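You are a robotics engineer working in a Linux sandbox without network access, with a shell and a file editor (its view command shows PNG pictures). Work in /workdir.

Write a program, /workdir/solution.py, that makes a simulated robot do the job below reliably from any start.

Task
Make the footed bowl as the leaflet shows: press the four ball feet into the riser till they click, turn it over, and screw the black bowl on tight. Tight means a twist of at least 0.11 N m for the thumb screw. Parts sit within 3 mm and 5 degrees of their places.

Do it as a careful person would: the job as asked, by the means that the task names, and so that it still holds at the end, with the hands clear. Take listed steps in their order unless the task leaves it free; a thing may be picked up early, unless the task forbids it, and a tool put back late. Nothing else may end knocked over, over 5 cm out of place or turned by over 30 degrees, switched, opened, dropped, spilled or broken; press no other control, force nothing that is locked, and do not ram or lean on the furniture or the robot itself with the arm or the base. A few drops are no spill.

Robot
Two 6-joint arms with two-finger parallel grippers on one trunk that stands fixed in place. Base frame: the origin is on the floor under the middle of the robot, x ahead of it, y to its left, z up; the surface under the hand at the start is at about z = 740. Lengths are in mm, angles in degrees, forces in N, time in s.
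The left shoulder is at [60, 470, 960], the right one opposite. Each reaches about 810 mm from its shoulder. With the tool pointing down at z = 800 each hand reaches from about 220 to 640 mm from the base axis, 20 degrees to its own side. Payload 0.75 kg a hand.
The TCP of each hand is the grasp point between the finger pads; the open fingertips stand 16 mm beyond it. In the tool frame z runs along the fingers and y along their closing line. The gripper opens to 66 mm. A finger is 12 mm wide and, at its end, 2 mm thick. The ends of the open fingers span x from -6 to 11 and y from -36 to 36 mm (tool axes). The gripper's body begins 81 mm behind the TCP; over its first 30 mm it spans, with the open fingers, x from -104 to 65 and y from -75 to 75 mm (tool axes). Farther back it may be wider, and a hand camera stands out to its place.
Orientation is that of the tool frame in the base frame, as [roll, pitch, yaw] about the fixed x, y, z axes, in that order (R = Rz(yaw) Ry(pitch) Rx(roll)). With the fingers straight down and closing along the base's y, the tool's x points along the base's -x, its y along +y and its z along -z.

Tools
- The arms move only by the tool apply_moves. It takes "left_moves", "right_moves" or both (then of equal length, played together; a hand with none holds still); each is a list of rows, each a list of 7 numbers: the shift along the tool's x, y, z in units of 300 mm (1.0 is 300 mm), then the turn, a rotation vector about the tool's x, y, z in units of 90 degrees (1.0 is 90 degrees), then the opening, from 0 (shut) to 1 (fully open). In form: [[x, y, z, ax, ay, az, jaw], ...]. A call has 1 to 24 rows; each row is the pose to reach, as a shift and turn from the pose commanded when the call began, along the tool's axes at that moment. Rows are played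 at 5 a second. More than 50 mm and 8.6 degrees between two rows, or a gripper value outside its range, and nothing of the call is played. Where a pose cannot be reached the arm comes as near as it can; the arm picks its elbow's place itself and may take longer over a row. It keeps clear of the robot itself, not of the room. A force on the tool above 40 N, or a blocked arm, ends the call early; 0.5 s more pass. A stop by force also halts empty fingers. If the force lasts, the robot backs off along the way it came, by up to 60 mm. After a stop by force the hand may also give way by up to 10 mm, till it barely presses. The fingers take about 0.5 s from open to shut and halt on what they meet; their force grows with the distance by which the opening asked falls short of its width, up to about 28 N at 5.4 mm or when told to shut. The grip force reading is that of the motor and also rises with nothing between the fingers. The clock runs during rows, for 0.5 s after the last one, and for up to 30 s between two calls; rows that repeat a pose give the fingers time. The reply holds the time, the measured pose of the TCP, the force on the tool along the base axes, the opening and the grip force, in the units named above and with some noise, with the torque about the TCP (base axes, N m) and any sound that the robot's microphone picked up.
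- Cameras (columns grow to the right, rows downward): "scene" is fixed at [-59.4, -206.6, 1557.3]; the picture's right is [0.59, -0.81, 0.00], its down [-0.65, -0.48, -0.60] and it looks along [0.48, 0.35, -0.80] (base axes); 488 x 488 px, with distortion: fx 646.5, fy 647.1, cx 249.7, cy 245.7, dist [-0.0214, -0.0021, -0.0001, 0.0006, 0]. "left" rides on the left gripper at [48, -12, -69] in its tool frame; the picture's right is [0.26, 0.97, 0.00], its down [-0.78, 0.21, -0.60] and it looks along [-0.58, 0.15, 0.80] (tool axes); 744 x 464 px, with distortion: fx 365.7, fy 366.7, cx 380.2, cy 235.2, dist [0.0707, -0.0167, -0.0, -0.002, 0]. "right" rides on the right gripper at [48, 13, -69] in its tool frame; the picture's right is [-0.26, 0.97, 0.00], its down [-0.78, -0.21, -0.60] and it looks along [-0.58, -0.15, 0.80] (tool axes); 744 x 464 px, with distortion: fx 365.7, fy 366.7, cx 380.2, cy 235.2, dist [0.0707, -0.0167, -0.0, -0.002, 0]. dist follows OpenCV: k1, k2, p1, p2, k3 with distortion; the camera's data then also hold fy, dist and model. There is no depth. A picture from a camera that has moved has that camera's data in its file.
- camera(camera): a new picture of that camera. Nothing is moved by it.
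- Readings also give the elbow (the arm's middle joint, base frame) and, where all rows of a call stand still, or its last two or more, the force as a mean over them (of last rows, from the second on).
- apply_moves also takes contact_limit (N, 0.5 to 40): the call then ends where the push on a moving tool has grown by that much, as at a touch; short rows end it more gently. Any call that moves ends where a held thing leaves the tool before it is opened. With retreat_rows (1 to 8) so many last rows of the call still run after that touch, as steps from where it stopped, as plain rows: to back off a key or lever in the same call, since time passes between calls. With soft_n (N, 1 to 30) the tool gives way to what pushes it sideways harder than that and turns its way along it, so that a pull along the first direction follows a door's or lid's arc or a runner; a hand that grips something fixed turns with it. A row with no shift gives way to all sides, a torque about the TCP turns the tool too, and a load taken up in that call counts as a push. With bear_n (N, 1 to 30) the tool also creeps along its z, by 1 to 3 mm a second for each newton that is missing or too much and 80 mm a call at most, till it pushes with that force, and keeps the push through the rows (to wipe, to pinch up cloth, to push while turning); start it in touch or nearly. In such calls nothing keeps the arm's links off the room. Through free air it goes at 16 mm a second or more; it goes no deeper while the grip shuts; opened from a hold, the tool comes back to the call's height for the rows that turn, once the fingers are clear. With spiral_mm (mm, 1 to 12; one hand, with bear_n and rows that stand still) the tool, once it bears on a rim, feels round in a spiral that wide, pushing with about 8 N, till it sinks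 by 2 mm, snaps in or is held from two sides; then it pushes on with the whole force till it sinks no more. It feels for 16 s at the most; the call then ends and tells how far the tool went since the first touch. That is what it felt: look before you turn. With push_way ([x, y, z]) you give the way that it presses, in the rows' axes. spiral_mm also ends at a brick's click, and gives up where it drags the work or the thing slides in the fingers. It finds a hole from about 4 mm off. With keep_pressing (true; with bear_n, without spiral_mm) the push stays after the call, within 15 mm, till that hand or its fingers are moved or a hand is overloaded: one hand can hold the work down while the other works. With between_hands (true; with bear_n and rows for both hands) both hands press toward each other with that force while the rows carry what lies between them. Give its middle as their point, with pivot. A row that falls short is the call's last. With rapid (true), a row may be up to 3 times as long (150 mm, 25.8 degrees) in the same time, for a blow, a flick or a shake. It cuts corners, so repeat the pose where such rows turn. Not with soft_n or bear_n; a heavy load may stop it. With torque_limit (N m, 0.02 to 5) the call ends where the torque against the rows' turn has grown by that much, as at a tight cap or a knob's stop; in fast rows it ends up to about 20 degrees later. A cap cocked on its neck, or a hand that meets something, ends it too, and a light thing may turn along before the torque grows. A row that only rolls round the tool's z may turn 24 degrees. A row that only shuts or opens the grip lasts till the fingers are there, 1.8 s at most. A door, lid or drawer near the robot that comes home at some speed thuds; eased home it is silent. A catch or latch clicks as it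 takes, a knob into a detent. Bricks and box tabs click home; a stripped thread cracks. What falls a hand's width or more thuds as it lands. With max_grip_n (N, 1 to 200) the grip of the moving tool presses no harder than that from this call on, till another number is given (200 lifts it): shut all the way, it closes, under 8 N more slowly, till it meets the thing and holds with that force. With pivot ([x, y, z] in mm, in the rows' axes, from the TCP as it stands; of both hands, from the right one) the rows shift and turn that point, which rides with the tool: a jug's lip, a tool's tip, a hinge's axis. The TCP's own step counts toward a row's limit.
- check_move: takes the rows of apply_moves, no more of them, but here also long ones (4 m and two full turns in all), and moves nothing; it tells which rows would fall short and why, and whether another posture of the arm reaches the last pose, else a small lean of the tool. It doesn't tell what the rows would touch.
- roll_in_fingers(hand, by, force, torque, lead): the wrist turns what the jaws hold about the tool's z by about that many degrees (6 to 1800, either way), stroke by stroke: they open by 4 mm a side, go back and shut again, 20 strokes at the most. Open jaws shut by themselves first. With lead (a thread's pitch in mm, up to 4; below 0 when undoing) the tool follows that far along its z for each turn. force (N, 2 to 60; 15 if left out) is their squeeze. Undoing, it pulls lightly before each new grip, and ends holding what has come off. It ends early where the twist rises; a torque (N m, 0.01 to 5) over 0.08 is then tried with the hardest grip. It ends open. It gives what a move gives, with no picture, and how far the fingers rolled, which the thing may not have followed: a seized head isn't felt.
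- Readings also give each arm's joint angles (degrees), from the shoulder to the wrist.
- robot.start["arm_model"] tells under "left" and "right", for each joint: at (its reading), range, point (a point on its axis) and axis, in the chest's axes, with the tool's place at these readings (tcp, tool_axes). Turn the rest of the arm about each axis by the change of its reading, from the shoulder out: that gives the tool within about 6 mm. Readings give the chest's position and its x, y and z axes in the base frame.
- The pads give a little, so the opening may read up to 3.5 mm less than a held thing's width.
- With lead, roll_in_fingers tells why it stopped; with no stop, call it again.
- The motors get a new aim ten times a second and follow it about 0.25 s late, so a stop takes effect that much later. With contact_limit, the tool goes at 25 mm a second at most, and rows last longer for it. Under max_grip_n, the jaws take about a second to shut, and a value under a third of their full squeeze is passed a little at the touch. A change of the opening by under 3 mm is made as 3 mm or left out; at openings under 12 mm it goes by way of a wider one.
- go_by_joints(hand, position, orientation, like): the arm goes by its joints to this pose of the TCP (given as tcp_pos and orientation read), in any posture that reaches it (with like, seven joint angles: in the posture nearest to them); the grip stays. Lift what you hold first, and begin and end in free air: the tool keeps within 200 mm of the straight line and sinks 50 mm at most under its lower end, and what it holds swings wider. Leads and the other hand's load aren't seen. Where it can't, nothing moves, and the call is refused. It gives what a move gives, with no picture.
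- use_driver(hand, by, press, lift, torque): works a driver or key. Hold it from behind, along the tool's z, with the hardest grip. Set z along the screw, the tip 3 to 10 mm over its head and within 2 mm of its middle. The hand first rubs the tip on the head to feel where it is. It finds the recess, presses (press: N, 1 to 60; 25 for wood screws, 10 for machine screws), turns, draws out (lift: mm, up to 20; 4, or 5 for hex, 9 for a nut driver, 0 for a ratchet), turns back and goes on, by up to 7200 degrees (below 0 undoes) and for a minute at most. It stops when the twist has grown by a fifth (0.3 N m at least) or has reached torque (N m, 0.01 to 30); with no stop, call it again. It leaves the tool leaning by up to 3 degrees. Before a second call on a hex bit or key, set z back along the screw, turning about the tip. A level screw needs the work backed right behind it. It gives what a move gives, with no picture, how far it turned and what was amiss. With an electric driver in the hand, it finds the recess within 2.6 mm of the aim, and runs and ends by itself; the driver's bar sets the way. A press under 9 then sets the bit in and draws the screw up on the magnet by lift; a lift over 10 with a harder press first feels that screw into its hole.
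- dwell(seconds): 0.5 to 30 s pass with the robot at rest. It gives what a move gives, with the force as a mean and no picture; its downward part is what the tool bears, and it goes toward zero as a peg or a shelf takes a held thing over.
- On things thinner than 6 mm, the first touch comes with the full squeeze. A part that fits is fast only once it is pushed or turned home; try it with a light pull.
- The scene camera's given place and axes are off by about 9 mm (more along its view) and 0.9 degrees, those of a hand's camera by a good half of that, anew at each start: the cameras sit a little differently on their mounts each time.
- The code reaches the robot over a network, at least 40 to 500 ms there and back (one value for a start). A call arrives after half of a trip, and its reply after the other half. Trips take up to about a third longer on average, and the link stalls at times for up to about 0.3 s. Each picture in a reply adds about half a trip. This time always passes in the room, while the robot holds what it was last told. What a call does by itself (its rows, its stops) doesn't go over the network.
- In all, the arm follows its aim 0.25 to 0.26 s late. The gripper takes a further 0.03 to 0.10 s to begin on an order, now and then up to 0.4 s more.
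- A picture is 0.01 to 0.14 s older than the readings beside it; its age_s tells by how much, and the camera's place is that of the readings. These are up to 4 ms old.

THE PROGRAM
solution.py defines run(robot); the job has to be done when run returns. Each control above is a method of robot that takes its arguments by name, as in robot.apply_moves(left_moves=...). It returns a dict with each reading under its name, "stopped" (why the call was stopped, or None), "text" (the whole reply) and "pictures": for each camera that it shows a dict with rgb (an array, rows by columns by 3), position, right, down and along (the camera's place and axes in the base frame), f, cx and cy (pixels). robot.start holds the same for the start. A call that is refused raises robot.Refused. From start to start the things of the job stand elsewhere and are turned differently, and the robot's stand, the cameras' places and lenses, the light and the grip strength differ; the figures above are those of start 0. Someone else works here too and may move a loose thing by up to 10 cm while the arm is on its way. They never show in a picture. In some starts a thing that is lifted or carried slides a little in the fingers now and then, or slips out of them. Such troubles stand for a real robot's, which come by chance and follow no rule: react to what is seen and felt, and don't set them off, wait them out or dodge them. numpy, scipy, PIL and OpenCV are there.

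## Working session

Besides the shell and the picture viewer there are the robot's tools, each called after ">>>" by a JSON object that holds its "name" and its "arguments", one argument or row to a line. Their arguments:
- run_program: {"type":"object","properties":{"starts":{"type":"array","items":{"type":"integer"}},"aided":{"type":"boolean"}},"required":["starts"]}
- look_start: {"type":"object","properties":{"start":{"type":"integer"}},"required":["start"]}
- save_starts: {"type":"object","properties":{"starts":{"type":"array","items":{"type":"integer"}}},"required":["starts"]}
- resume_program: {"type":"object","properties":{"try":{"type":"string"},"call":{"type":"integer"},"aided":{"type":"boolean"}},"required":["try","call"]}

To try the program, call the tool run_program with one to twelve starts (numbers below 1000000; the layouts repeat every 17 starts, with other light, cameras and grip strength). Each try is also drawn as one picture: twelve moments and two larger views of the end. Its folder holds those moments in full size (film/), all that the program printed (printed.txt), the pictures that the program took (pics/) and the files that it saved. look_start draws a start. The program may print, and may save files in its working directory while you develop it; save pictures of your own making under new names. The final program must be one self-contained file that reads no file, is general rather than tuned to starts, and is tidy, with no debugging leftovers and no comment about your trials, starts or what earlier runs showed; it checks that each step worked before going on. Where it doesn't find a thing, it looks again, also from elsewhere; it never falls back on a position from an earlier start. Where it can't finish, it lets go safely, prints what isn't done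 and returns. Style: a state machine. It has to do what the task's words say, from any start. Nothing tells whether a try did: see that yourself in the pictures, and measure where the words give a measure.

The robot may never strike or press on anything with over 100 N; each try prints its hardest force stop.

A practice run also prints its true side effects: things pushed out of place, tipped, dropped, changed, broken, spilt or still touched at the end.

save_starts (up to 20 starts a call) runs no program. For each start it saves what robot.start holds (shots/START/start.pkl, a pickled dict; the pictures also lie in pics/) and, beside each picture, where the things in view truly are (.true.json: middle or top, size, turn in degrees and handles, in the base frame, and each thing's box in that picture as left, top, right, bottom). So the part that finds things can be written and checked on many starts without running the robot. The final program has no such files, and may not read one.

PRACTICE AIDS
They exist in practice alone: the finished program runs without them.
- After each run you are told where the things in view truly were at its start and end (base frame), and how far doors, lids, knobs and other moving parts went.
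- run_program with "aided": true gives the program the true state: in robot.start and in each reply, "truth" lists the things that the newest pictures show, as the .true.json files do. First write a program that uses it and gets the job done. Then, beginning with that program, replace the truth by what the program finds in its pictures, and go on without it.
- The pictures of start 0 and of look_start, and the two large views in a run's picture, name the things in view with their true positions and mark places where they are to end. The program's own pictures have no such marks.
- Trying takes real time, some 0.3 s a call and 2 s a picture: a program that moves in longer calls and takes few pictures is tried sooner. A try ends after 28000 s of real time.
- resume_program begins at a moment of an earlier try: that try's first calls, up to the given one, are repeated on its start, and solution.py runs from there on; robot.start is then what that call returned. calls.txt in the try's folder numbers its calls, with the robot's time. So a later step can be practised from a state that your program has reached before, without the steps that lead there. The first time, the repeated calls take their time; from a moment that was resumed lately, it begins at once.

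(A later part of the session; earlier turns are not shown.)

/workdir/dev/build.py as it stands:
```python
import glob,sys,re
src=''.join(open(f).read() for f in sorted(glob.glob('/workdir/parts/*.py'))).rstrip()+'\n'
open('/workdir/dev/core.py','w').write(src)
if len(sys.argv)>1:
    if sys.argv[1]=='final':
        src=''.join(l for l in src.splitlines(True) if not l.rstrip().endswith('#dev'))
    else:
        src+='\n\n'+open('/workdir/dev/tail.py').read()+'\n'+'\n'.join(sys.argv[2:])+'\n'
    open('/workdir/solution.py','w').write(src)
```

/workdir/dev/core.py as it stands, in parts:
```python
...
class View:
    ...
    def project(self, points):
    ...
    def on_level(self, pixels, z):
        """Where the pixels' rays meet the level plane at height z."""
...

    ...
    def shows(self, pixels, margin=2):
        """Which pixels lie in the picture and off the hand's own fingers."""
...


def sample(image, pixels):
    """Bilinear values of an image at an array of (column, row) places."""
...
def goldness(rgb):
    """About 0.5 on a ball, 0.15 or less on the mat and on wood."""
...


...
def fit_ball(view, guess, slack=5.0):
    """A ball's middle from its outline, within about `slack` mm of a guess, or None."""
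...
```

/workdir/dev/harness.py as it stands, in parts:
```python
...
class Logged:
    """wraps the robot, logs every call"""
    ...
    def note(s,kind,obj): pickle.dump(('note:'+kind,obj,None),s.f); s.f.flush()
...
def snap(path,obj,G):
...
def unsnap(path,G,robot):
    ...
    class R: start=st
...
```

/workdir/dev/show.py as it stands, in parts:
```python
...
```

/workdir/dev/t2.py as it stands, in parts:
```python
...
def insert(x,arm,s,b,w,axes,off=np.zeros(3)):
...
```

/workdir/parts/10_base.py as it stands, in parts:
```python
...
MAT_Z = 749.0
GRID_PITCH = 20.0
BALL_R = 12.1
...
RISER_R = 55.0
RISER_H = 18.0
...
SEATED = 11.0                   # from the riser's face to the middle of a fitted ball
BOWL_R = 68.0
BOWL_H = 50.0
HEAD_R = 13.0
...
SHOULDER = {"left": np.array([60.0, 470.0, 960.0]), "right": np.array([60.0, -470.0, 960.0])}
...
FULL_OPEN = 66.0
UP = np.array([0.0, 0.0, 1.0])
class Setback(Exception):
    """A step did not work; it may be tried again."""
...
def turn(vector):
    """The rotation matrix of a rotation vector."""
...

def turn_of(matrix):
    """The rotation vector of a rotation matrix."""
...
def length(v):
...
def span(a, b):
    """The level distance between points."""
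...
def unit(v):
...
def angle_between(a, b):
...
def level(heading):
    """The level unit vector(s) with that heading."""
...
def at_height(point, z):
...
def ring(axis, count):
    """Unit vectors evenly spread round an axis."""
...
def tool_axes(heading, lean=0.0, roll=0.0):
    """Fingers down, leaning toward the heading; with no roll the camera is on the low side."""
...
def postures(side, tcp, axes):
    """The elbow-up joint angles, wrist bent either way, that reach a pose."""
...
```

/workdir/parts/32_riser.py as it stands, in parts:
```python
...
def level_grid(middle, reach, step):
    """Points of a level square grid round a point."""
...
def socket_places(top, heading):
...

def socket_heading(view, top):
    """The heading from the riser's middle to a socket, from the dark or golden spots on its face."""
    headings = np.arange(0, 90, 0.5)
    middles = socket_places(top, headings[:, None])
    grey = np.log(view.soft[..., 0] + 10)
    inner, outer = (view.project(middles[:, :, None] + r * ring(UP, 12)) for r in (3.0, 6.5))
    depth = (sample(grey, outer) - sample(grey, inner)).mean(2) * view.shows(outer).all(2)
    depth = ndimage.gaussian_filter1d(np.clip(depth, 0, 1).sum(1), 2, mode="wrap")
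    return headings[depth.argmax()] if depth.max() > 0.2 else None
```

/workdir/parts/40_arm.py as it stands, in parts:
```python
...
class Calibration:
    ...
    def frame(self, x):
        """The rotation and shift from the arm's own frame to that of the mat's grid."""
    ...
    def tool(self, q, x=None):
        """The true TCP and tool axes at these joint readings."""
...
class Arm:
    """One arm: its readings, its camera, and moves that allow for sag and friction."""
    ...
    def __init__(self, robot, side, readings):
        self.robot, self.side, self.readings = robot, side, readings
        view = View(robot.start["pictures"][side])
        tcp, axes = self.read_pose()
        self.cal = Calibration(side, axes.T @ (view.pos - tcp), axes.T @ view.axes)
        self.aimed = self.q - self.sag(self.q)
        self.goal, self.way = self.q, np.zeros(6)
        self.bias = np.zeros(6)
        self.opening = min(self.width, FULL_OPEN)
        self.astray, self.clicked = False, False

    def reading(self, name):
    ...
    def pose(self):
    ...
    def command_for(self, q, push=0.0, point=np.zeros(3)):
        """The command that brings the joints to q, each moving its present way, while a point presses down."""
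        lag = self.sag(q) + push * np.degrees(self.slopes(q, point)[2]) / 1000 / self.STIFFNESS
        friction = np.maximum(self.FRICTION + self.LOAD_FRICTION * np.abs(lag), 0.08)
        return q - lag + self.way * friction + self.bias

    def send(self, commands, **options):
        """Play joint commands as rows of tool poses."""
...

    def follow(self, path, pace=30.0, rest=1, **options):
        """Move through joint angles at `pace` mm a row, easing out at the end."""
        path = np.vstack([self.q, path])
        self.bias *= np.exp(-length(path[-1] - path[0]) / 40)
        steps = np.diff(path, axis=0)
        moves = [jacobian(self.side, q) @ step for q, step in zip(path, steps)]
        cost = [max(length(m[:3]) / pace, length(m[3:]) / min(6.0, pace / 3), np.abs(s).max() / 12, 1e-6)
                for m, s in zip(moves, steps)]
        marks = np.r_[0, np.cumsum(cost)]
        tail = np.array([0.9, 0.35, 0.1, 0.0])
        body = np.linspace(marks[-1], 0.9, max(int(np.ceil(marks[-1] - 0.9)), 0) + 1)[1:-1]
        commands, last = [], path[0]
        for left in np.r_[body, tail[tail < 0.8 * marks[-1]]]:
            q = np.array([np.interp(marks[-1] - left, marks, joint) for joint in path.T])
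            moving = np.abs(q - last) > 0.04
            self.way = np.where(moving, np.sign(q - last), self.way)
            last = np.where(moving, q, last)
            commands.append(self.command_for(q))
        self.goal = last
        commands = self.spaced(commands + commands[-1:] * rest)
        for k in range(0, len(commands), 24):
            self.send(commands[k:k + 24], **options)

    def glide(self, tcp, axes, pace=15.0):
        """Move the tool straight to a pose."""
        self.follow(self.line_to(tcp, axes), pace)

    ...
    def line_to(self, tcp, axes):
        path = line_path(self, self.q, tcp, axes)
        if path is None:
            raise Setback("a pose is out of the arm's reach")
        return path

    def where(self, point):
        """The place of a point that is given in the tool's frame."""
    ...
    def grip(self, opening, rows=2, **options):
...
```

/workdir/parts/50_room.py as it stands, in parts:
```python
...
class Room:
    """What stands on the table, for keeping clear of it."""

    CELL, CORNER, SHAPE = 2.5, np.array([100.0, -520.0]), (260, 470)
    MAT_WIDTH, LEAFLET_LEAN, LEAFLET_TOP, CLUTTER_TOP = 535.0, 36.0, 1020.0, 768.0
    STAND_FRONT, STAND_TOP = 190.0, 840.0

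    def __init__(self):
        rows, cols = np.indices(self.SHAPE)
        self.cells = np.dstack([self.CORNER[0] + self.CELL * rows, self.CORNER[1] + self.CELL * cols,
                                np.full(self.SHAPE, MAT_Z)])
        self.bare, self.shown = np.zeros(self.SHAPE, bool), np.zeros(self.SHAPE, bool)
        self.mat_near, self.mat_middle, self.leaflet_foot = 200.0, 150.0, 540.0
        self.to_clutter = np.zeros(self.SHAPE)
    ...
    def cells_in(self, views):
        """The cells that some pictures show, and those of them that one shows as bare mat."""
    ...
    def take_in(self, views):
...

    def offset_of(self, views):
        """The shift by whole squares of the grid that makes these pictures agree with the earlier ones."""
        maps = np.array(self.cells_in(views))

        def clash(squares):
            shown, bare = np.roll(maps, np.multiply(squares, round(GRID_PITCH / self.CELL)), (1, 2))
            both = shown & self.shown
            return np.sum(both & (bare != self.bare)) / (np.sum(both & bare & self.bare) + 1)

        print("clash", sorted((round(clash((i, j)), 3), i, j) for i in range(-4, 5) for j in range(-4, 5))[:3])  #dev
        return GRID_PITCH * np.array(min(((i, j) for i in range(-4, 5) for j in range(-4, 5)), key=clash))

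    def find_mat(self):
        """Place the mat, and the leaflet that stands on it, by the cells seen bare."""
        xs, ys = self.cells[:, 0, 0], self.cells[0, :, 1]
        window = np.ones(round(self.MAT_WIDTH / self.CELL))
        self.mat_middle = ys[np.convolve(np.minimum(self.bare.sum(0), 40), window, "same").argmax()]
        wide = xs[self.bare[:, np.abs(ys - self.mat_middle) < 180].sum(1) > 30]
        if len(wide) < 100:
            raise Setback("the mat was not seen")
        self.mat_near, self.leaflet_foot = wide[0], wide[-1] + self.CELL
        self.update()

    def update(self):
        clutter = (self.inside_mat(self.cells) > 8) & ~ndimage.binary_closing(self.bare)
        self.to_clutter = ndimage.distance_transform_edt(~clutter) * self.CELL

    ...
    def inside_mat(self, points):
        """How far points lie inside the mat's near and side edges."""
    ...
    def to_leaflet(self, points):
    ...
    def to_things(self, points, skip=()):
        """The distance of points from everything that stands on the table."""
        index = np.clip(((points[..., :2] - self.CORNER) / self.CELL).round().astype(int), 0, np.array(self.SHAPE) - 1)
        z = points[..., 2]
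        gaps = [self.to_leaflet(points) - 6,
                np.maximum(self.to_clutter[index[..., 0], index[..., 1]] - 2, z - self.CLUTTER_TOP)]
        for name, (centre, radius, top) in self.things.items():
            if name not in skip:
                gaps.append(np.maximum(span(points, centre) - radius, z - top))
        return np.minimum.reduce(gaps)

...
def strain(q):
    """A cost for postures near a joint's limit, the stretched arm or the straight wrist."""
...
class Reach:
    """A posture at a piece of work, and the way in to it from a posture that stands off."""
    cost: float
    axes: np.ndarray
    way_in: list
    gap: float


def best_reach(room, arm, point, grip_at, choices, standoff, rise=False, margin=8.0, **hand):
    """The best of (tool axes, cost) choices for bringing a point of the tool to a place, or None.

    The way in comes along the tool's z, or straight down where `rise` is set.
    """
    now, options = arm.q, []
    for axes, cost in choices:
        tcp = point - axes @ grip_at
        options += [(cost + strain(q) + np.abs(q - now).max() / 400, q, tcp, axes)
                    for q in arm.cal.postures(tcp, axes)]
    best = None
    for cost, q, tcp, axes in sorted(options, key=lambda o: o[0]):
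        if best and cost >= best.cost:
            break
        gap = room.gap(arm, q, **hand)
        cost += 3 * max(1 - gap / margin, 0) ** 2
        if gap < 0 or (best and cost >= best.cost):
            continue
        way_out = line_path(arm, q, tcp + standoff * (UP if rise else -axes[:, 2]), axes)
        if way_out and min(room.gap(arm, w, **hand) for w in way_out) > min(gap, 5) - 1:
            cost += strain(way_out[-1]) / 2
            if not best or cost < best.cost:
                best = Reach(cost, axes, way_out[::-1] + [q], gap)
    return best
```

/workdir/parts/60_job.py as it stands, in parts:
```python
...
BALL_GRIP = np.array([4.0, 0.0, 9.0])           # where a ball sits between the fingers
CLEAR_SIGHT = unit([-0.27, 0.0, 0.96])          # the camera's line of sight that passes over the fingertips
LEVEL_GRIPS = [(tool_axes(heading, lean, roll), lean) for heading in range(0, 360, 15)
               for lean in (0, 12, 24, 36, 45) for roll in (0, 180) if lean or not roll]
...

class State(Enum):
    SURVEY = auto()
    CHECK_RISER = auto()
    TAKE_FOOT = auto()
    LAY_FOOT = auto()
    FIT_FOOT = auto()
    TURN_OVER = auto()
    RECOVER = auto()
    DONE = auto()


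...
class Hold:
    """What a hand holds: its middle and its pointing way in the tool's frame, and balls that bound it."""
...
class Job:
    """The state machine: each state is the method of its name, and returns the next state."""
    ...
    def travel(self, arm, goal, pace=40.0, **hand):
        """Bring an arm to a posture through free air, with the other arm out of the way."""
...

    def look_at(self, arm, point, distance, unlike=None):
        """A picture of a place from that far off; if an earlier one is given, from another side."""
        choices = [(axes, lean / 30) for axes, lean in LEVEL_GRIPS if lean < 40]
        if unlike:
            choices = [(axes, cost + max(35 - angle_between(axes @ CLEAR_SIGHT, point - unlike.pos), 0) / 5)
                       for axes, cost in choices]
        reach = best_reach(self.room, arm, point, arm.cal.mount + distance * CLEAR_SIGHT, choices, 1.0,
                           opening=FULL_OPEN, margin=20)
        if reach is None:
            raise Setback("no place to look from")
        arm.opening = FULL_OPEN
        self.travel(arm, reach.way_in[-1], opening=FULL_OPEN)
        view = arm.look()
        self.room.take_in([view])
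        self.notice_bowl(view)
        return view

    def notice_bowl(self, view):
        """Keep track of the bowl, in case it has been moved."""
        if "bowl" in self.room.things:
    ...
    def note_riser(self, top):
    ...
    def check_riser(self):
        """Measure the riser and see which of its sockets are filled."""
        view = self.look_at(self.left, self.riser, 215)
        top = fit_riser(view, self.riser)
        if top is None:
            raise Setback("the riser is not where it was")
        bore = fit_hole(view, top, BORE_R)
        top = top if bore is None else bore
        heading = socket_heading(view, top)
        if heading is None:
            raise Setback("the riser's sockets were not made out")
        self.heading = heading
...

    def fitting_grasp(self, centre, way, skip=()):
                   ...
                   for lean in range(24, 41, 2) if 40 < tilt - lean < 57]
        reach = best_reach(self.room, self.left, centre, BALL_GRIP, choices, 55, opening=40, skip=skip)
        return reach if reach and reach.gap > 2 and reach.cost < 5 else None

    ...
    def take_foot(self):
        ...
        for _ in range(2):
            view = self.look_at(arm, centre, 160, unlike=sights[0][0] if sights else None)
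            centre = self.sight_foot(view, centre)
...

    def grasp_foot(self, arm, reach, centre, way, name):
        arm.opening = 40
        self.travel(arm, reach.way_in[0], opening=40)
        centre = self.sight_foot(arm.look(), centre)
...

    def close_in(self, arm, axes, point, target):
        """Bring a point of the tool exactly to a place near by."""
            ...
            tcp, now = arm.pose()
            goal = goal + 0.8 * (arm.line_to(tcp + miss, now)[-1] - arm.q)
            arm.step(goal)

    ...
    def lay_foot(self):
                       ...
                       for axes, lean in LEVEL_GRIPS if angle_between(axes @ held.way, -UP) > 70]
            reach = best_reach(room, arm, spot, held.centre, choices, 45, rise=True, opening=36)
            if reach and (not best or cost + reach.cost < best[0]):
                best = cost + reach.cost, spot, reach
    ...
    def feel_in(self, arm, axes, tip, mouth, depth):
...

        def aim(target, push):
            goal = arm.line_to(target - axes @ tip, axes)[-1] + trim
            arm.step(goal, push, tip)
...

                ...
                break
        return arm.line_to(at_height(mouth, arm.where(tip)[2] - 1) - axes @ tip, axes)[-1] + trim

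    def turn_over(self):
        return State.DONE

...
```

View /workdir/tmp/a.png

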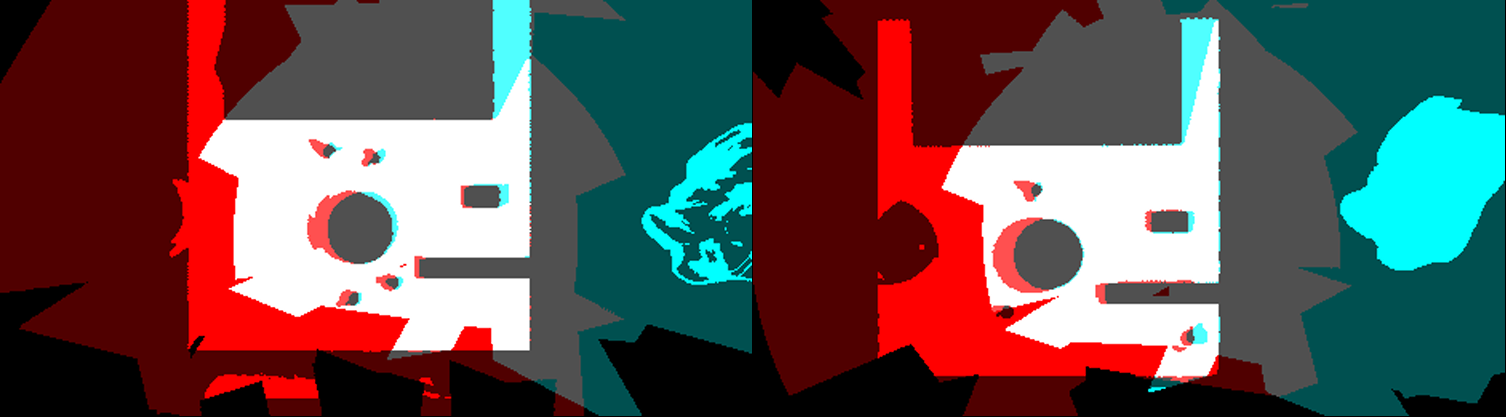

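```bash
cd /workdir && cat > dev/ed.py <<'E'
P='/workdir/parts/'
def sub(f,a,b):
    s=open(P+f).read(); assert s.count(a)==1,(f,a[:60],s.count(a)); open(P+f,'w').write(s.replace(a,b))
def func(f,name,new):
    """replace a function or method by name (new='' deletes)"""
    import re
    L=open(P+f).read().split('\n'); idx=[i for i,l in enumerate(L) if re.match(r'\s*def %s\('%name,l)]; assert len(idx)==1,(f,name,idx)
    i=idx[0]; ind=len(L[i])-len(L[i].lstrip()); j=i+1
    while j<len(L) and (not L[j].strip() or len(L[j])-len(L[j].lstrip())>ind): j+=1
    while not L[j-1].strip(): j-=1
    if not new:
        while j<len(L) and not L[j].strip(): j+=1
    L[i:j]=new.strip('\n').split('\n') if new else []
    open(P+f,'w').write('\n'.join(L))
E
cat > /tmp/e.py <<'E'
import sys; sys.path.insert(0,'/workdir/dev')
from ed import *
func('50_room.py','offset_of','''
    def offset_of(self, views):
        """The shift by whole squares of the grid that lays the edges in these pictures on those seen before."""
        def edges(shown, bare):
            inner = ndimage.binary_erosion(shown, iterations=4)
            return np.array(np.gradient(ndimage.gaussian_filter(bare.astype(float), 1.2))) * inner

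        old, new = edges(self.shown, self.bare), edges(*self.cells_in(views))

        def match(squares):
            moved = np.roll(new, np.multiply(squares, round(GRID_PITCH / self.CELL)), (1, 2))
            return np.prod(np.maximum(np.sum(old * moved, (1, 2)), 1))

        print("match", sorted((-int(match((i, j))), i, j) for i in range(-4, 5) for j in range(-4, 5))[:3])  #dev
        return GRID_PITCH * np.array(max(((i, j) for i in range(-4, 5) for j in range(-4, 5)), key=match))
''')
func('50_room.py','find_mat','''
    def find_mat(self):
        """Place the mat, and the leaflet that stands on it, by the largest patch of cells seen bare."""
        patches = ndimage.label(self.bare)[0]
        mat = patches == np.bincount(patches.ravel(), self.bare.ravel()).argmax()
        xs, ys = self.cells[:, 0, 0], self.cells[0, :, 1]
        window = np.ones(round(self.MAT_WIDTH / self.CELL))
        middle = ys[np.convolve(np.minimum(mat.sum(0), 40), window, "same").argmax()]
        wide = xs[mat[:, np.abs(ys - middle) < 180].sum(1) > 30]
        if not 100 < len(wide) < 200:
            raise Setback("the mat was not made out")
        self.mat_near, self.mat_middle, self.leaflet_foot = wide[0], middle, wide[-1] + self.CELL
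        self.update()
''')
sub('50_room.py','''        gaps = [self.to_leaflet(points) - 6,
''','''        gaps = [self.to_leaflet(points) - 6,
                np.maximum(self.MAT_WIDTH / 2 + 150 - np.abs(points[..., 1] - self.mat_middle), z - self.OUTSIDE_TOP),
''')
sub('50_room.py','STAND_FRONT, STAND_TOP = 190.0, 840.0','STAND_FRONT, STAND_TOP, OUTSIDE_TOP = 190.0, 840.0, 810.0')
func('50_room.py','best_reach','''
def best_reach(room, arm, point, grip_at, choices, rise=0.0, back=0.0, margin=8.0, **hand):
    """The best of (tool axes, cost) choices for bringing a point of the tool to a place, or None.

    The way in comes along the tool's z for `back` mm, then straight down for `rise` mm.
    """
    now, options = arm.q, []
    for axes, cost in choices:
        tcp = point - axes @ grip_at
        options += [(cost + strain(q) + np.abs(q - now).max() / 400, q, tcp, axes)
                    for q in arm.cal.postures(tcp, axes)]
    best = None
    for cost, q, tcp, axes in sorted(options, key=lambda o: o[0]):
        if best and cost >= best.cost:
            break
        gap = room.gap(arm, q, **hand)
        cost += 3 * max(1 - gap / margin, 0) ** 2
        if gap < 0 or (best and cost >= best.cost):
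            continue
        way_out = line_path(arm, q, (tcp + rise * UP, axes), (tcp + rise * UP - back * axes[:, 2], axes))
        if way_out and min(room.gap(arm, w, **hand) for w in way_out) > min(gap, 5) - 1:
            cost += strain(way_out[-1]) / 2
            if not best or cost < best.cost:
                best = Reach(cost, axes, way_out[-1], gap)
    return best
''')
sub('50_room.py','''    """A posture at a piece of work, and the way in to it from a posture that stands off."""
    cost: float
    axes: np.ndarray
    way_in: list
''','''    """The tool's axes at a piece of work, and the posture from which the way in to it is free."""
    cost: float
    axes: np.ndarray
    standoff: np.ndarray
''')
func('50_room.py','line_path','''
def line_path(arm, start, *poses):
    """Joint angles along straight ways from a posture through (TCP, axes) poses, or None."""
    path = [start]
    for tcp, axes in poses:
        p, r = arm.cal.tool(path[-1])
        twist = turn_of(axes @ r.T)
        parts = int(max(length(tcp - p) / 12, length(twist) / 4)) + 1
        for share in np.arange(1, parts + 1) / parts:
            options = arm.cal.postures(p + share * (tcp - p), turn(share * twist) @ r)
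            q = min(options, key=lambda o: np.abs(o - path[-1]).max(), default=None)
            if q is None or np.abs(q - path[-1]).max() > 30:
                return None
            path.append(q)
    return path[1:]
''')
func('40_arm.py','line_to','''
    def line_to(self, *poses):
        path = line_path(self, self.q, *poses)
        if path is None:
            raise Setback("a pose is out of the arm's reach")
        return path
''')
sub('40_arm.py','self.follow(self.line_to(tcp, axes), pace)','self.follow(self.line_to((tcp, axes)), pace)')
sub('40_arm.py','''def follow(self, path, pace=30.0, rest=1, **options):
        """Move through joint angles at `pace` mm a row, easing out at the end."""''','''def follow(self, path, pace=30.0, push=0.0):
        """Move through joint angles at `pace` mm a row, easing out at the end, pressing down with `push`."""''')
sub('40_arm.py','commands.append(self.command_for(q))','commands.append(self.command_for(q, push))')
sub('40_arm.py','commands[-1:] * rest','commands[-1:]')
sub('40_arm.py','self.send(commands[k:k + 24], **options)','self.send(commands[k:k + 24])')
sub('40_arm.py',"        self.bias = np.zeros(6)\n","")
sub('40_arm.py'," + self.bias\n","\n")
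sub('40_arm.py',"        self.bias *= np.exp(-length(path[-1] - path[0]) / 40)\n","")
func('32_riser.py','socket_heading','''
def socket_heading(view, top):
    """The heading from the riser's middle to a socket, from the holes and the balls on its face, or None."""
    headings = np.arange(0, 90, 0.5)
    middles = socket_places(top, headings[:, None])[:, :, None]

    def contrast(image, centres, spokes, radii):
        inner, outer = (view.project(centres + radius * spokes) for radius in radii)
        return ((sample(image, inner) - sample(image, outer)) * view.shows(outer)).mean(2)

    holes = -contrast(np.log(view.soft[..., 0] + 10), middles, ring(UP, 12), (3.0, 6.5))
    balls = 3 * contrast(goldness(view.soft), middles + SEATED * UP, ring(top - view.pos, 12), (10.5, 14.0))
    scores = ndimage.gaussian_filter1d(np.clip(np.maximum(holes, balls), 0, 1.2).sum(1), 2, mode="wrap")
    return headings[scores.argmax()] if scores.max() > 1.0 else None
''')
J='60_job.py'
sub(J,"CLEAR_SIGHT = unit([-0.27, 0.0, 0.96])          # the camera's line of sight that passes over the fingertips\n","SIGHT_GAP = np.array([13.0, 0.0, 16.0])         # the camera sees best past this point between the fingertips\n")
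func(J,'look_at','''
    def look_at(self, arm, point, distance, unlike=None):
        """A picture of a place from that far off; if an earlier one is given, from another side."""
        sight = unit(SIGHT_GAP - arm.cal.mount)
        choices = [(axes, angle_between(axes @ sight, -UP) / 40 + lean / 60) for axes, lean in LEVEL_GRIPS if lean < 40]
        if unlike:
            choices = [(axes, cost + max(35 - angle_between(axes @ sight, point - unlike.pos), 0) / 5)
                       for axes, cost in choices]
        reach = best_reach(self.room, arm, point, arm.cal.mount + distance * sight, choices,
                           margin=20, opening=FULL_OPEN)
        if reach is None:
            raise Setback("no place to look from")
        arm.opening = FULL_OPEN
        self.travel(arm, reach.standoff, opening=FULL_OPEN)
        view = arm.look()
        self.room.take_in([view])
        self.notice_bowl(view)
        return view
''')
s=open(P+J).read()
s=s.replace('reach.way_in[0]','reach.standoff').replace('choices, 55, opening','choices, back=55, opening').replace('choices, 45, rise=True, opening=36','choices, rise=45, opening=36')
s=s.replace('''held.centre, choices, 45,
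                                                           rise=True, opening=32, skip=["riser"])''','''held.centre, choices,
                                                           rise=25, back=35, opening=32, skip=["riser"])''')
s=s.replace('arm.line_to(tcp + miss, now)','arm.line_to((tcp + miss, now))').replace('arm.line_to(target - axes @ tip, axes)','arm.line_to((target - axes @ tip, axes))').replace('arm.line_to(at_height(mouth, arm.where(tip)[2] - 1) - axes @ tip, axes)','arm.line_to((at_height(mouth, arm.where(tip)[2] - 1) - axes @ tip, axes))')
s=s.replace('self.look_at(self.left, self.riser, 215)','self.look_at(self.left, self.riser, 225)').replace('self.look_at(arm, centre, 160,','self.look_at(arm, centre, 165,')
open(P+J,'w').write(s)
sub(J,'''

class State(Enum):''','''
# The held ball's way while the riser is tipped over its rim, and the open fingers' way out from under it:
# distance ahead of the riser's new place, height over the mat, lean of the hand.
TIP_ONTO_RIM = [(105, 112, 30), (105, 94, 30)]
TIP_OVER = [(70, 92, 42), (40, 88, 52)]
TIP_DOWN = [(5, 76, 60), (-28, 50, 65)]
SLIP_OUT = [(-62, 30, 60), (-82, 36, 56), (-100, 80, 45)]
RISER_PARTS = ["riser"] + [("fitted", k) for k in range(4)]


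class State(Enum):''')
func(J,'turn_over','''
    # ---- turning the riser over

    @staticmethod
    def ball_poses(place, heading, keys):
        """Tool poses that hold a ball at (distance ahead, height, lean) keys."""
        return [(at_height(place, MAT_Z + height) + ahead * level(heading) - tool_axes(heading, lean) @ BALL_GRIP,
                 tool_axes(heading, lean)) for ahead, height, lean in keys]

    def landings(self):
        """Free places for the turned riser with their costs, the best first: both hands are to work there."""
        room = self.room
        spots = level_grid(at_height(self.riser, MAT_Z + 5), 180, 20.0)
        space = room.to_things(spots - 60 * UP, RISER_PARTS)
        costs = (span(spots, self.riser) / 150 + np.maximum(span(spots, SHOULDER["left"]) - 490, 0) / 25
                 + np.maximum(95 - space, 0) / 15 + np.maximum(115 - room.to_leaflet(spots), 0) / 15)
        if "screw" in room.things and span(room.things["screw"][0], SHOULDER["left"]) > 640:
            costs += np.maximum(span(spots, SHOULDER["right"]) - 630, 0) / 20
        free = (space > RISER_R + 12) & (room.inside_mat(spots) > RISER_R + 20)
        return sorted(zip(costs[free], spots[free]), key=lambda o: o[0])

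    def tipping_ways(self, arm, place):
        """The (cost, heading, first posture) of the ways in which an arm can tip the riser onto a place."""
        room, ways = self.room, []
        for heading in range(-180, 180, 15):
            track = place + np.outer([45, 90], level(heading))
            if (room.to_things(track - 15 * UP, RISER_PARTS) < [RISER_R + 5, 35]).any() or room.inside_mat(track[1]) < 25:
                continue
            poses = self.ball_poses(place, heading, TIP_ONTO_RIM + TIP_OVER + TIP_DOWN + SLIP_OUT)
            lowest = [q for q in arm.cal.postures(*poses[-3]) if room.gap(arm, q, 34, RISER_PARTS) > 2]
            for first in arm.cal.postures(*poses[0]) if lowest else []:
                path = line_path(arm, first, *poses)
                gap = min(room.gap(arm, q, 34, RISER_PARTS) for q in path) if path else 0
                if gap > 2:
                    ways.append((max(strain(q) for q in path) + 2 * max(1 - gap / 8, 0), heading, first))
        return sorted(ways, key=lambda way: way[0])

    def lifting_way(self, arm, place, heading, first):
        """The best ball to lift the riser by: cost, ball, its grasp, and the poses on to where the tipping begins."""
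        best = None
        for k, socket in enumerate(socket_places(self.riser, self.heading)):
            outward, ball = self.heading + 90 * k, socket + SEATED * UP
            swerve = (heading - outward + 180) % 360 - 180
            for lean in (-25, -12, 0, 12):
                reach = best_reach(self.room, arm, ball, BALL_GRIP, [(tool_axes(outward, lean), (lean + 25) / 50)],
                                   back=45, opening=36, skip=["riser", ("fitted", k)])
                if reach is None:
                    continue
                start, end = ball - 25 * level(outward), place + TIP_ONTO_RIM[0][0] * level(heading)
                poses = self.ball_poses(start, outward, [(12, 80, lean), (0, 122, max(lean, 0))])
                for share in np.linspace(0.2, 1, 5):
                    poses += self.ball_poses(start + share * (end - start), outward + share * swerve,
                                             [(0, 122, share * TIP_ONTO_RIM[0][2])])
                path = line_path(arm, reach.standoff, (ball - reach.axes @ BALL_GRIP, reach.axes), *poses)
                if path and np.abs(path[-1] - first).max() < 20:
                    cost = reach.cost + max(strain(q) for q in path) + abs(swerve) / 90
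                    if not best or cost < best[0]:
                        best = cost, ball, reach, poses
        return best

    def turn_over(self):
        """Lift the riser by a ball, stand it on its rim, and tip it over onto its feet."""
        arm, best = self.left, None
        for cost, place in self.landings()[:40]:
            if best and cost > best[0] - 1.5:
                break
            for extra, heading, first in self.tipping_ways(arm, place)[:3]:
                lift = self.lifting_way(arm, place, heading, first)
                if lift and (not best or cost + extra + lift[0] < best[0]):
                    best = cost + extra + lift[0], place, heading, *lift[1:]
        if best is None:
            raise Setback("no room to turn the riser over")
        _, place, heading, ball, reach, poses = best
        print("   tip onto", place, heading, "cost %.1f" % best[0], "ball", ball, "lean %.0f" % angle_between(reach.axes[:, 2], -UP))  #dev
        arm.opening = 36
        self.travel(arm, reach.standoff, opening=36)
        view = arm.look()
        seen = fit_ball(view, ball)
        if seen is None:
            raise Setback("the riser is not where it was")
        ball = view.on_level(view.project(seen), ball[2])
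        arm.glide(ball - reach.axes @ (BALL_GRIP + [0, 0, 15]), reach.axes, 10)
        self.close_in(arm, reach.axes, BALL_GRIP, ball)
        arm.grip(0, 3)
        if not 20 < arm.width < 25.5:
            raise Setback("the fingers missed the riser's ball")
        self.held = Hold(arm, "riser", BALL_GRIP, UP, np.array([[*BALL_GRIP, BALL_R]]))
        self.probe(arm, "gripped")  #dev
        arm.follow(arm.line_to(*poses), 10)
        self.probe(arm, "hanging")  #dev
        arm.follow(arm.line_to(*self.ball_poses(place, heading, TIP_ONTO_RIM)), 6)
        self.probe(arm, "on rim")  #dev
        arm.follow(arm.line_to(*self.ball_poses(place, heading, TIP_OVER)), 6, push=3.0)
        self.probe(arm, "over")  #dev
        arm.follow(arm.line_to(*self.ball_poses(place, heading, TIP_DOWN)), 6)
        self.probe(arm, "down")  #dev
        self.held = None
        arm.grip(34, 3)
        self.probe(arm, "open")  #dev
        arm.follow(arm.line_to(*self.ball_poses(place, heading, SLIP_OUT)), 6)
        self.probe(arm, "out")  #dev
        self.turned = True
        self.note_riser(at_height(place, STANDING_TOP))
        view = self.look_at(arm, self.riser, 225)
        return State.DONE
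''')
sub('10_base.py','BOWL_R = 68.0\n','STANDING_TOP = MAT_Z + BALL_R + SEATED + RISER_H\nBOWL_R = 68.0\n')
E
python3 /tmp/e.py && cat > dev/tail.py <<'E'
import sys; sys.path.insert(0,'/workdir/dev')
from harness import Logged, snap, unsnap
import traceback, time, builtins
np.set_printoptions(precision=1,suppress=True,linewidth=200)
RESUME=None; STOP=None; _trace=open('trace.txt','w'); _brief=[]
def print(*a):
    builtins.print(*a,file=_trace,flush=True); s=' '.join(map(str,a))
    if s.startswith(('Setback','Not done','Traceback','Done','!')): _brief.append(s[-700:] if s.startswith('Trace') else s[:130])
_look=Arm.look
def look(arm):
    v=_look(arm); w=copy.copy(v); w.rgb=v.rgb.astype(np.uint8); del w.soft, w.light
    f=sys._getframe(1); tag=f.f_code.co_name+'<'+f.f_back.f_code.co_name
    arm.robot.note('view',dict(tag=tag,side=arm.side,v=w.__dict__,truth=arm.robot.truth,width=arm.width,n=arm.robot.n,frame=arm.cal.frame(arm.cal.x),fits=(arm.cal.grid_fits,arm.cal.finger_fits))); return v
Arm.look=look
class Halt(Exception): pass
def entering(job,state):
    n=job.robot.n; print('--',state.name,'#%d'%n,'t%.0f'%job.robot.t); snap('%03d_%s.state'%(n,state.name),job,globals())
    if state.name==STOP: raise Halt
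def probe(job,arm,tag,names=('round riser',),point=None):
    if job.robot.start.get('truth') is None: return
    arm.look(); p,R=arm.pose()
    print('   .',tag,'#%d'%job.robot.n,p+R@(BALL_GRIP if point is None else point),'F',arm.reading('wrist_force'),'w',arm.width,[(t['centre'],t['tilt'],t['yaw']) for t in job.robot.truth if t['name'] in names])
Job.entering=entering; Job.probe=probe
def run(robot):
    robot=Logged(robot)
    if RESUME:
        job=unsnap('/workdir/runs/'+RESUME+'.state',globals(),robot); robot.n=int(RESUME.split('/')[1].split('_')[0])
        fresh=Job.__new__(Job)
        first=State[RESUME.split('/')[1].split('_',1)[1]]
        def once(): del job.survey; return first
        job.survey=once; Job.entering=lambda j,s: None if 'survey' in j.__dict__ else entering(j,s)
    else: job=Job(robot)
    try: EXPERIMENT(job) if 'EXPERIMENT' in globals() else job.run()
    except Halt: pass
    except Exception: print(traceback.format_exc())
    builtins.print('\n'.join(_brief[-6:]))
E
python3 dev/build.py dev && python3 -c "
import sys; sys.path.insert(0,'dev'); import core; print('ok')"
```

```text
ok
```

>>> {"name": "run_program", "arguments": {
  "starts": [0,7,2],
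  "aided": true
}}

```text
start 0: the program ran to its end; ended at 512 s after 312 calls; force stops 0; side effects: none; picture: runs/016_start0/film.png
truly, at the start (base frame, mm): round riser middle [387.0, 65.0, 758.0], turned -89.0 degrees; black bowl middle [400.0, 348.0, 771.0], turned -84.0 degrees; ball foot middle [506.0, 110.0, 760.0], turned -142.0 degrees; ball foot middle [493.0, 44.0, 759.0], turned 54.0 degrees; ball foot middle [304.0, 17.0, 760.0], turned 138.0 degrees; ball foot middle [277.0, 77.0, 760.0], turned 179.0 degrees; thumb screw middle [439.0, -125.0, 770.0], turned -89.0 degrees; bowl project board middle [477.0, 66.0, 752.0], turned -89.0 degrees; bowl leaflet middle [651.0, 68.0, 882.0], turned -89.0 degrees; teal t-shirt middle [428.0, -489.0, 772.0], its own corners (two of the hem, then the upper outer ends) [[403.0, -516.0, 741.0], [413.0, -457.0, 741.0], [398.0, -398.0, 741.0], [472.0, -533.0, 741.0]], the middle of its top edge [443.0, -465.0, 801.0], 19% lying open
truly, at the end (base frame, mm): round riser middle [305.0, 91.0, 781.0], turned -5.0 degrees; black bowl middle [400.0, 348.0, 771.0], turned -84.0 degrees; ball foot middle [276.0, 66.0, 766.0], turned 167.0 degrees; thumb screw middle [439.0, -125.0, 770.0], turned -89.0 degrees; bowl project board middle [477.0, 66.0, 752.0], turned -89.0 degrees; teal t-shirt middle [428.0, -489.0, 772.0], its own corners (two of the hem, then the upper outer ends) [[403.0, -516.0, 741.0], [413.0, -457.0, 741.0], [398.0, -398.0, 741.0], [472.0, -533.0, 741.0]], the middle of its top edge [443.0, -465.0, 801.0], 19% lying open; bowl leaflet middle [651.0, 68.0, 882.0], turned -89.0 degrees

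start 7: the program ran to its end; ended at 1530 s after 917 calls; force stops 0; side effects: ball foot is still touched; picture: runs/016_start7/film.png
truly, at the start (base frame, mm): round riser middle [380.0, 183.0, 758.0], turned -95.0 degrees; black bowl middle [410.0, 377.0, 774.0], turned 39.0 degrees; ball foot middle [237.0, -30.0, 760.0], turned 65.0 degrees; ball foot middle [392.0, -99.0, 757.0], turned 113.0 degrees; ball foot middle [476.0, 192.0, 760.0], turned -131.0 degrees; ball foot middle [297.0, 258.0, 760.0], turned 161.0 degrees; thumb screw middle [413.0, -11.0, 770.0], turned -95.0 degrees; bowl project board middle [470.0, 174.0, 752.0], turned -95.0 degrees; bowl leaflet middle [643.0, 159.0, 882.0], turned -95.0 degrees; teal t-shirt middle [428.0, -389.0, 772.0], its own corners (two of the hem, then the upper outer ends) [[403.0, -416.0, 741.0], [413.0, -357.0, 741.0], [398.0, -298.0, 741.0], [472.0, -433.0, 741.0]], the middle of its top edge [443.0, -365.0, 801.0], 19% lying open
truly, at the end (base frame, mm): round riser middle [381.0, 184.0, 758.0], turned -95.0 degrees; black bowl middle [411.0, 383.0, 774.0], turned 40.0 degrees; ball foot middle [410.0, 209.0, 773.0], turned -25.0 degrees; ball foot middle [395.0, -96.0, 803.0], turned 111.0 degrees; ball foot middle [351.0, 160.0, 773.0], turned 121.0 degrees; ball foot middle [405.0, 155.0, 773.0], turned 131.0 degrees; thumb screw middle [415.0, -5.0, 770.0], turned -95.0 degrees; bowl project board middle [472.0, 181.0, 752.0], turned -95.0 degrees; teal t-shirt middle [428.0, -389.0, 772.0], its own corners (two of the hem, then the upper outer ends) [[403.0, -416.0, 741.0], [413.0, -357.0, 741.0], [398.0, -298.0, 741.0], [472.0, -433.0, 741.0]], the middle of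 its top edge [443.0, -365.0, 801.0], 19% lying open; bowl leaflet middle [645.0, 165.0, 882.0], turned -95.0 degrees
Setback in TAKE_FOOT: a foot is not where it was
Setback in TAKE_FOOT: a foot is not where it was
Setback in TAKE_FOOT: a foot is not where it was
Setback in TAKE_FOOT: a foot lies where no hand can take it
Setback in FIT_FOOT: the hole was not found
Setback in LAY_FOOT: no free way for the right arm

start 2: the program ran to its end; ended at 1193 s after 659 calls; force stops 0; side effects: none; picture: runs/016_start2/film.png
truly, at the start (base frame, mm): round riser middle [477.0, 79.0, 758.0], turned -94.0 degrees; black bowl middle [487.0, 355.0, 772.0], turned 174.0 degrees; ball foot middle [579.0, -247.0, 750.0], turned 144.0 degrees; ball foot middle [332.0, -126.0, 760.0], turned 179.0 degrees; ball foot middle [524.0, 163.0, 760.0], turned 6.0 degrees; ball foot middle [420.0, -249.0, 750.0], turned 102.0 degrees; thumb screw middle [514.0, -114.0, 770.0], turned -94.0 degrees; bowl project board middle [567.0, 73.0, 752.0], turned -94.0 degrees
truly, at the end (base frame, mm): round riser middle [383.0, 92.0, 781.0], turned 3.0 degrees; black bowl middle [487.0, 355.0, 772.0], turned 174.0 degrees; ball foot middle [354.0, 117.0, 766.0], turned -91.0 degrees; thumb screw middle [514.0, -114.0, 770.0], turned -94.0 degrees; bowl project board middle [567.0, 73.0, 752.0], turned -94.0 degrees; teal t-shirt middle [528.0, -489.0, 772.0], its own corners (two of the hem, then the upper outer ends) [[503.0, -516.0, 741.0], [513.0, -457.0, 741.0], [498.0, -398.0, 741.0], [572.0, -533.0, 741.0]], the middle of its top edge [543.0, -465.0, 801.0], 19% lying open; bowl leaflet middle [740.0, 61.0, 882.0], turned -94.0 degrees
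Setback in FIT_FOOT: the hole was not found
Setback in SURVEY: no free way for the left arm
```

```bash
cd /workdir && tail -12 runs/016_start0/trace.txt | cut -c1-170; tail -10 runs/016_start2/trace.txt | cut -c1-170; echo; grep -v '^   \(socket\|held\)\|CHECK\|^riser\|views\|^bowl \[' runs/016_start7/trace.txt | cut -c1-140 | head -90
```

```text
   pushed 6 True [  0.4  -1.3 -11.1]
-- CHECK_RISER #286 t463
riser [386.8  89.6 767. ] 45.5 [ True  True  True  True] True
-- TURN_OVER #289 t471
   tip onto [306.8 109.6 754. ] -135 cost 1.0 ball [360.1  62.5 778. ] lean 12
   . gripped #297 [363.   60.8 780.1] F [-0.3  0.8  2.5] w 22.8 [([385.0, 61.0, 758.0], 0, -87.0)]
   . hanging #300 [232.   35.7 867.4] F [ 2.7 -2.8 -2. ] w 22.8 [([237.0, 16.0, 825.0], 42, -79.0)]
   . on rim #302 [233.6  36.7 839.7] F [ 0.  -1.1  0.3] w 22.8 [([239.0, 17.0, 798.0], 42, -79.0)]
   . over #304 [277.3  72.6 846.1] F [-0.1 -1.   9.7] w 22.8 [([264.0, 39.0, 803.0], 73, -58.0)]
   . down #306 [328.4 126.6 802.2] F [-2.3  1.3  4.2] w 22.6 [([288.0, 75.0, 799.0], 145, -18.0)]
   . open #308 [327.5 126.7 799.9] F [-1.3  1.2  1.1] w 33.7 [([291.0, 73.0, 798.0], 147, -10.0)]
   . out #310 [375.7 179.3 827. ] F [ 2.4 -1.1 -1.9] w 33.7 [([305.0, 91.0, 781.0], 180, -5.0)]
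riser [466.6  77.1 767. ] 47.5 [ True  True  True  True] True
-- TURN_OVER #638 t1150
   tip onto [366.6  57.1 754. ] -120 cost 4.3 ball [440.9  49.1 778. ] lean 0
   . gripped #644 [441.3  49.8 777.2] F [-0.1 -1.2  3.7] w 22.7 [([474.0, 84.0, 758.0], 0, -91.0)]
   . hanging #647 [312.  -32.2 866. ] F [ 2.1 -3.8 -1.9] w 22.7 [([325.0, 4.0, 830.0], 30, -75.0)]
   . on rim #649 [311.6 -33.3 838.8] F [ 0.2 -1.  -0.4] w 22.7 [([325.0, 3.0, 803.0], 30, -75.0)]
   . over #651 [340.6  18.1 838.7] F [-0.1 -1.9  5.2] w 22.7 [([349.0, 40.0, 797.0], 52, -66.0)]
   . down #653 [389.8  85.1 804.7] F [1.6 1.8 4.6] w 22.4 [([367.0, 71.0, 800.0], 141, -12.0)]
   . open #655 [387.8  85.1 800.3] F [-0.3  1.5  0.2] w 33.5 [([373.0, 69.0, 799.0], 141, -3.0)]
   . out #657 [413.7 146.4 824.9] F [ 2.6 -0.8 -1.7] w 33.5 [([383.0, 92.0, 781.0], 180, 3.0)]

-- SURVEY #0 t0
match [(-595, 1, 2), (-402, 2, 2), (-297, 1, 1)]
gold [450.  209.1 761.1] [262.3 254.1 761.1] [381.8   4.8 780. ] [368.5 -88.2 752.1] [197.9 -31.1 761.1] [402.8  -2.6 761.1]
-- TAKE_FOOT #39 t79
foot [262.3 254.3 761.1] tilt 81 heading 106 score 2.1 left fit lean 34 gap 5.3 cost 0.9
   in hand [5.1 0.  8.4] [ 5.7 -0.2  7.3] alpha 46.1 side 0.5 score 2.4
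-- FIT_FOOT #52 t100
   in after 3 [-1.5  0.7 -5.2]
   pushed 21 True [  1.4   0.1 -11.1]
-- TAKE_FOOT #81 t140
foot [449.6 209.3 761.1] tilt 84 heading 173 score 2.3 left carry lean 0 gap 13.1 cost 0.1
-- LAY_FOOT #95 t160
   lay at [430.  260.  761.1] cost 1.1 lean 0 tilt 83 heading -82
-- TAKE_FOOT #101 t173
foot [429.4 259.5 761.1] tilt 81 heading -81 score 2.2 left carry lean 0 gap 13.1 cost 0.2
-- LAY_FOOT #116 t195
   lay at [430.  260.  761.1] cost 0.6 lean 0 tilt 81 heading -81
-- TAKE_FOOT #121 t203
foot [429.4 260.4 761.1] tilt 83 heading -82 score 2.1 left carry lean 0 gap 13.1 cost 0.1
-- LAY_FOOT #136 t225
   lay at [430.  260.  761.1] cost 0.7 lean 0 tilt 83 heading -67
-- TAKE_FOOT #143 t236
foot [428.7 259.7 761.1] tilt 80 heading -67 score 2.2 left fit lean 24 gap 3.6 cost 2.4
   in hand [ 3.9  0.2 10.1] [ 4.9 -0.2  8.2] alpha 58.2 side 0.4 score 2.5
-- FIT_FOOT #160 t262
   in after 8 [-0.3  2.6 -4.3]
   pushed 27 True [ -0.7   1.2 -10.4]
-- TAKE_FOOT #197 t313
Setback in TAKE_FOOT: a foot is not where it was
-- RECOVER #199 t318
-- SURVEY #199 t318
gold [384.3   4.9 780. ] [368.1 -88.1 752.1] [402.9  -1.  761.1]
-- TAKE_FOOT #221 t358
Setback in TAKE_FOOT: a foot is not where it was
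-- RECOVER #223 t362
-- SURVEY #223 t362
gold [228.1  -4.6 780. ] [197.2 -30.4 761.1] [372.  -90.2 752.1] [393.4  15.8 780. ]
-- TAKE_FOOT #249 t415
foot [364.2 -88.  752.1] tilt 177 heading 88 score 1.7 right carry lean 36 gap 12.5 cost 3.1
Setback in TAKE_FOOT: a foot is not where it was
-- RECOVER #257 t435
-- SURVEY #259 t439
gold [403.2  -3.5 761.1] [224.4 -24.8 761.1] [385.2 -74.8 761.1]
-- TAKE_FOOT #284 t486
Setback in TAKE_FOOT: a foot lies where no hand can take it
-- RECOVER #289 t497
-- SURVEY #289 t497
gold [226.6 -25.1 761.1] [368.6 -88.1 780. ] [401.8  -1.3 761.1]
-- TAKE_FOOT #318 t560
foot [221.6 -30.1 761.1] tilt 82 heading -22 score 1.9 left carry lean 12 gap 12.7 cost 0.8
-- LAY_FOOT #333 t584
   lay at [340.   50.  761.1] cost 1.4 lean 12 tilt 82 heading -37
-- TAKE_FOOT #339 t596
foot [338.1  44.7 761.1] tilt 83 heading -31 score 2.1 left carry lean 0 gap 13.1 cost 0.0
-- LAY_FOOT #352 t618
   lay at [340.   50.  761.1] cost 0.5 lean 0 tilt 83 heading -46
-- TAKE_FOOT #358 t628
foot [339.   49.8 761.1] tilt 86 heading -46 score 2.0 left carry lean 0 gap 13.1 cost 0.4
-- LAY_FOOT #373 t654
   lay at [340.   50.  761.1] cost 0.7 lean 0 tilt 86 heading -46
-- TAKE_FOOT #378 t661
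foot [340.   49.7 761.1] tilt 84 heading -47 score 1.9 left carry lean 0 gap 13.1 cost 0.3
-- LAY_FOOT #391 t684
   lay at [340.   50.  761.1] cost 0.6 lean 0 tilt 84 heading -47
-- TAKE_FOOT #398 t694
foot [340.7  49.6 761.1] tilt 84 heading -47 score 2.0 left carry lean 0 gap 13.1 cost 0.3
-- LAY_FOOT #413 t719
   lay at [340.   50.  761.1] cost 0.6 lean 0 tilt 84 heading -47
-- TAKE_FOOT #419 t727
foot [339.8  49.7 761.1] tilt 84 heading -48 score 1.9 left carry lean 0 gap 13.1 cost 0.3
-- LAY_FOOT #433 t751
   lay at [340.   50.  761.1] cost 0.7 lean 0 tilt 84 heading -48
-- TAKE_FOOT #438 t759
foot [339.7  49.3 761.1] tilt 84 heading -48 score 2.0 left carry lean 0 gap 13.1 cost 0.3
-- LAY_FOOT #452 t782
   lay at [340.   50.  761.1] cost 0.7 lean 0 tilt 85 heading -48
-- TAKE_FOOT #458 t791
foot [339.1  48.7 761.1] tilt 86 heading -48 score 1.9 left carry lean 0 gap 13.1 cost 0.4
-- LAY_FOOT #472 t816
   lay at [340.   50.  761.1] cost 0.8 lean 0 tilt 86 heading -48
-- TAKE_FOOT #479 t825
foot [340.8  49.8 761.1] tilt 84 heading -48 score 2.0 left carry lean 0 gap 13.1 cost 0.4
-- LAY_FOOT #494 t849
   lay at [340.   50.  761.1] cost 0.7 lean 0 tilt 84 heading -48
-- TAKE_FOOT #500 t858
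foot [340.1  50.4 761.1] tilt 84 heading -48 score 1.9 left carry lean 0 gap 13.1 cost 0.4
-- LAY_FOOT #515 t882
   lay at [340.   50.  761.1] cost 0.7 lean 0 tilt 84 heading -48
-- TAKE_FOOT #521 t891
foot [339.   49.7 761.1] tilt 84 heading -47 score 2.0 left carry lean 0 gap 13.1 cost 0.3
```

```bash
cd /workdir && python3 dev/show.py 3 0.7 016_start0:probe 016_start0:look_at\<turn 016_start2:look_at\<turn
```

```text
(no output)
```

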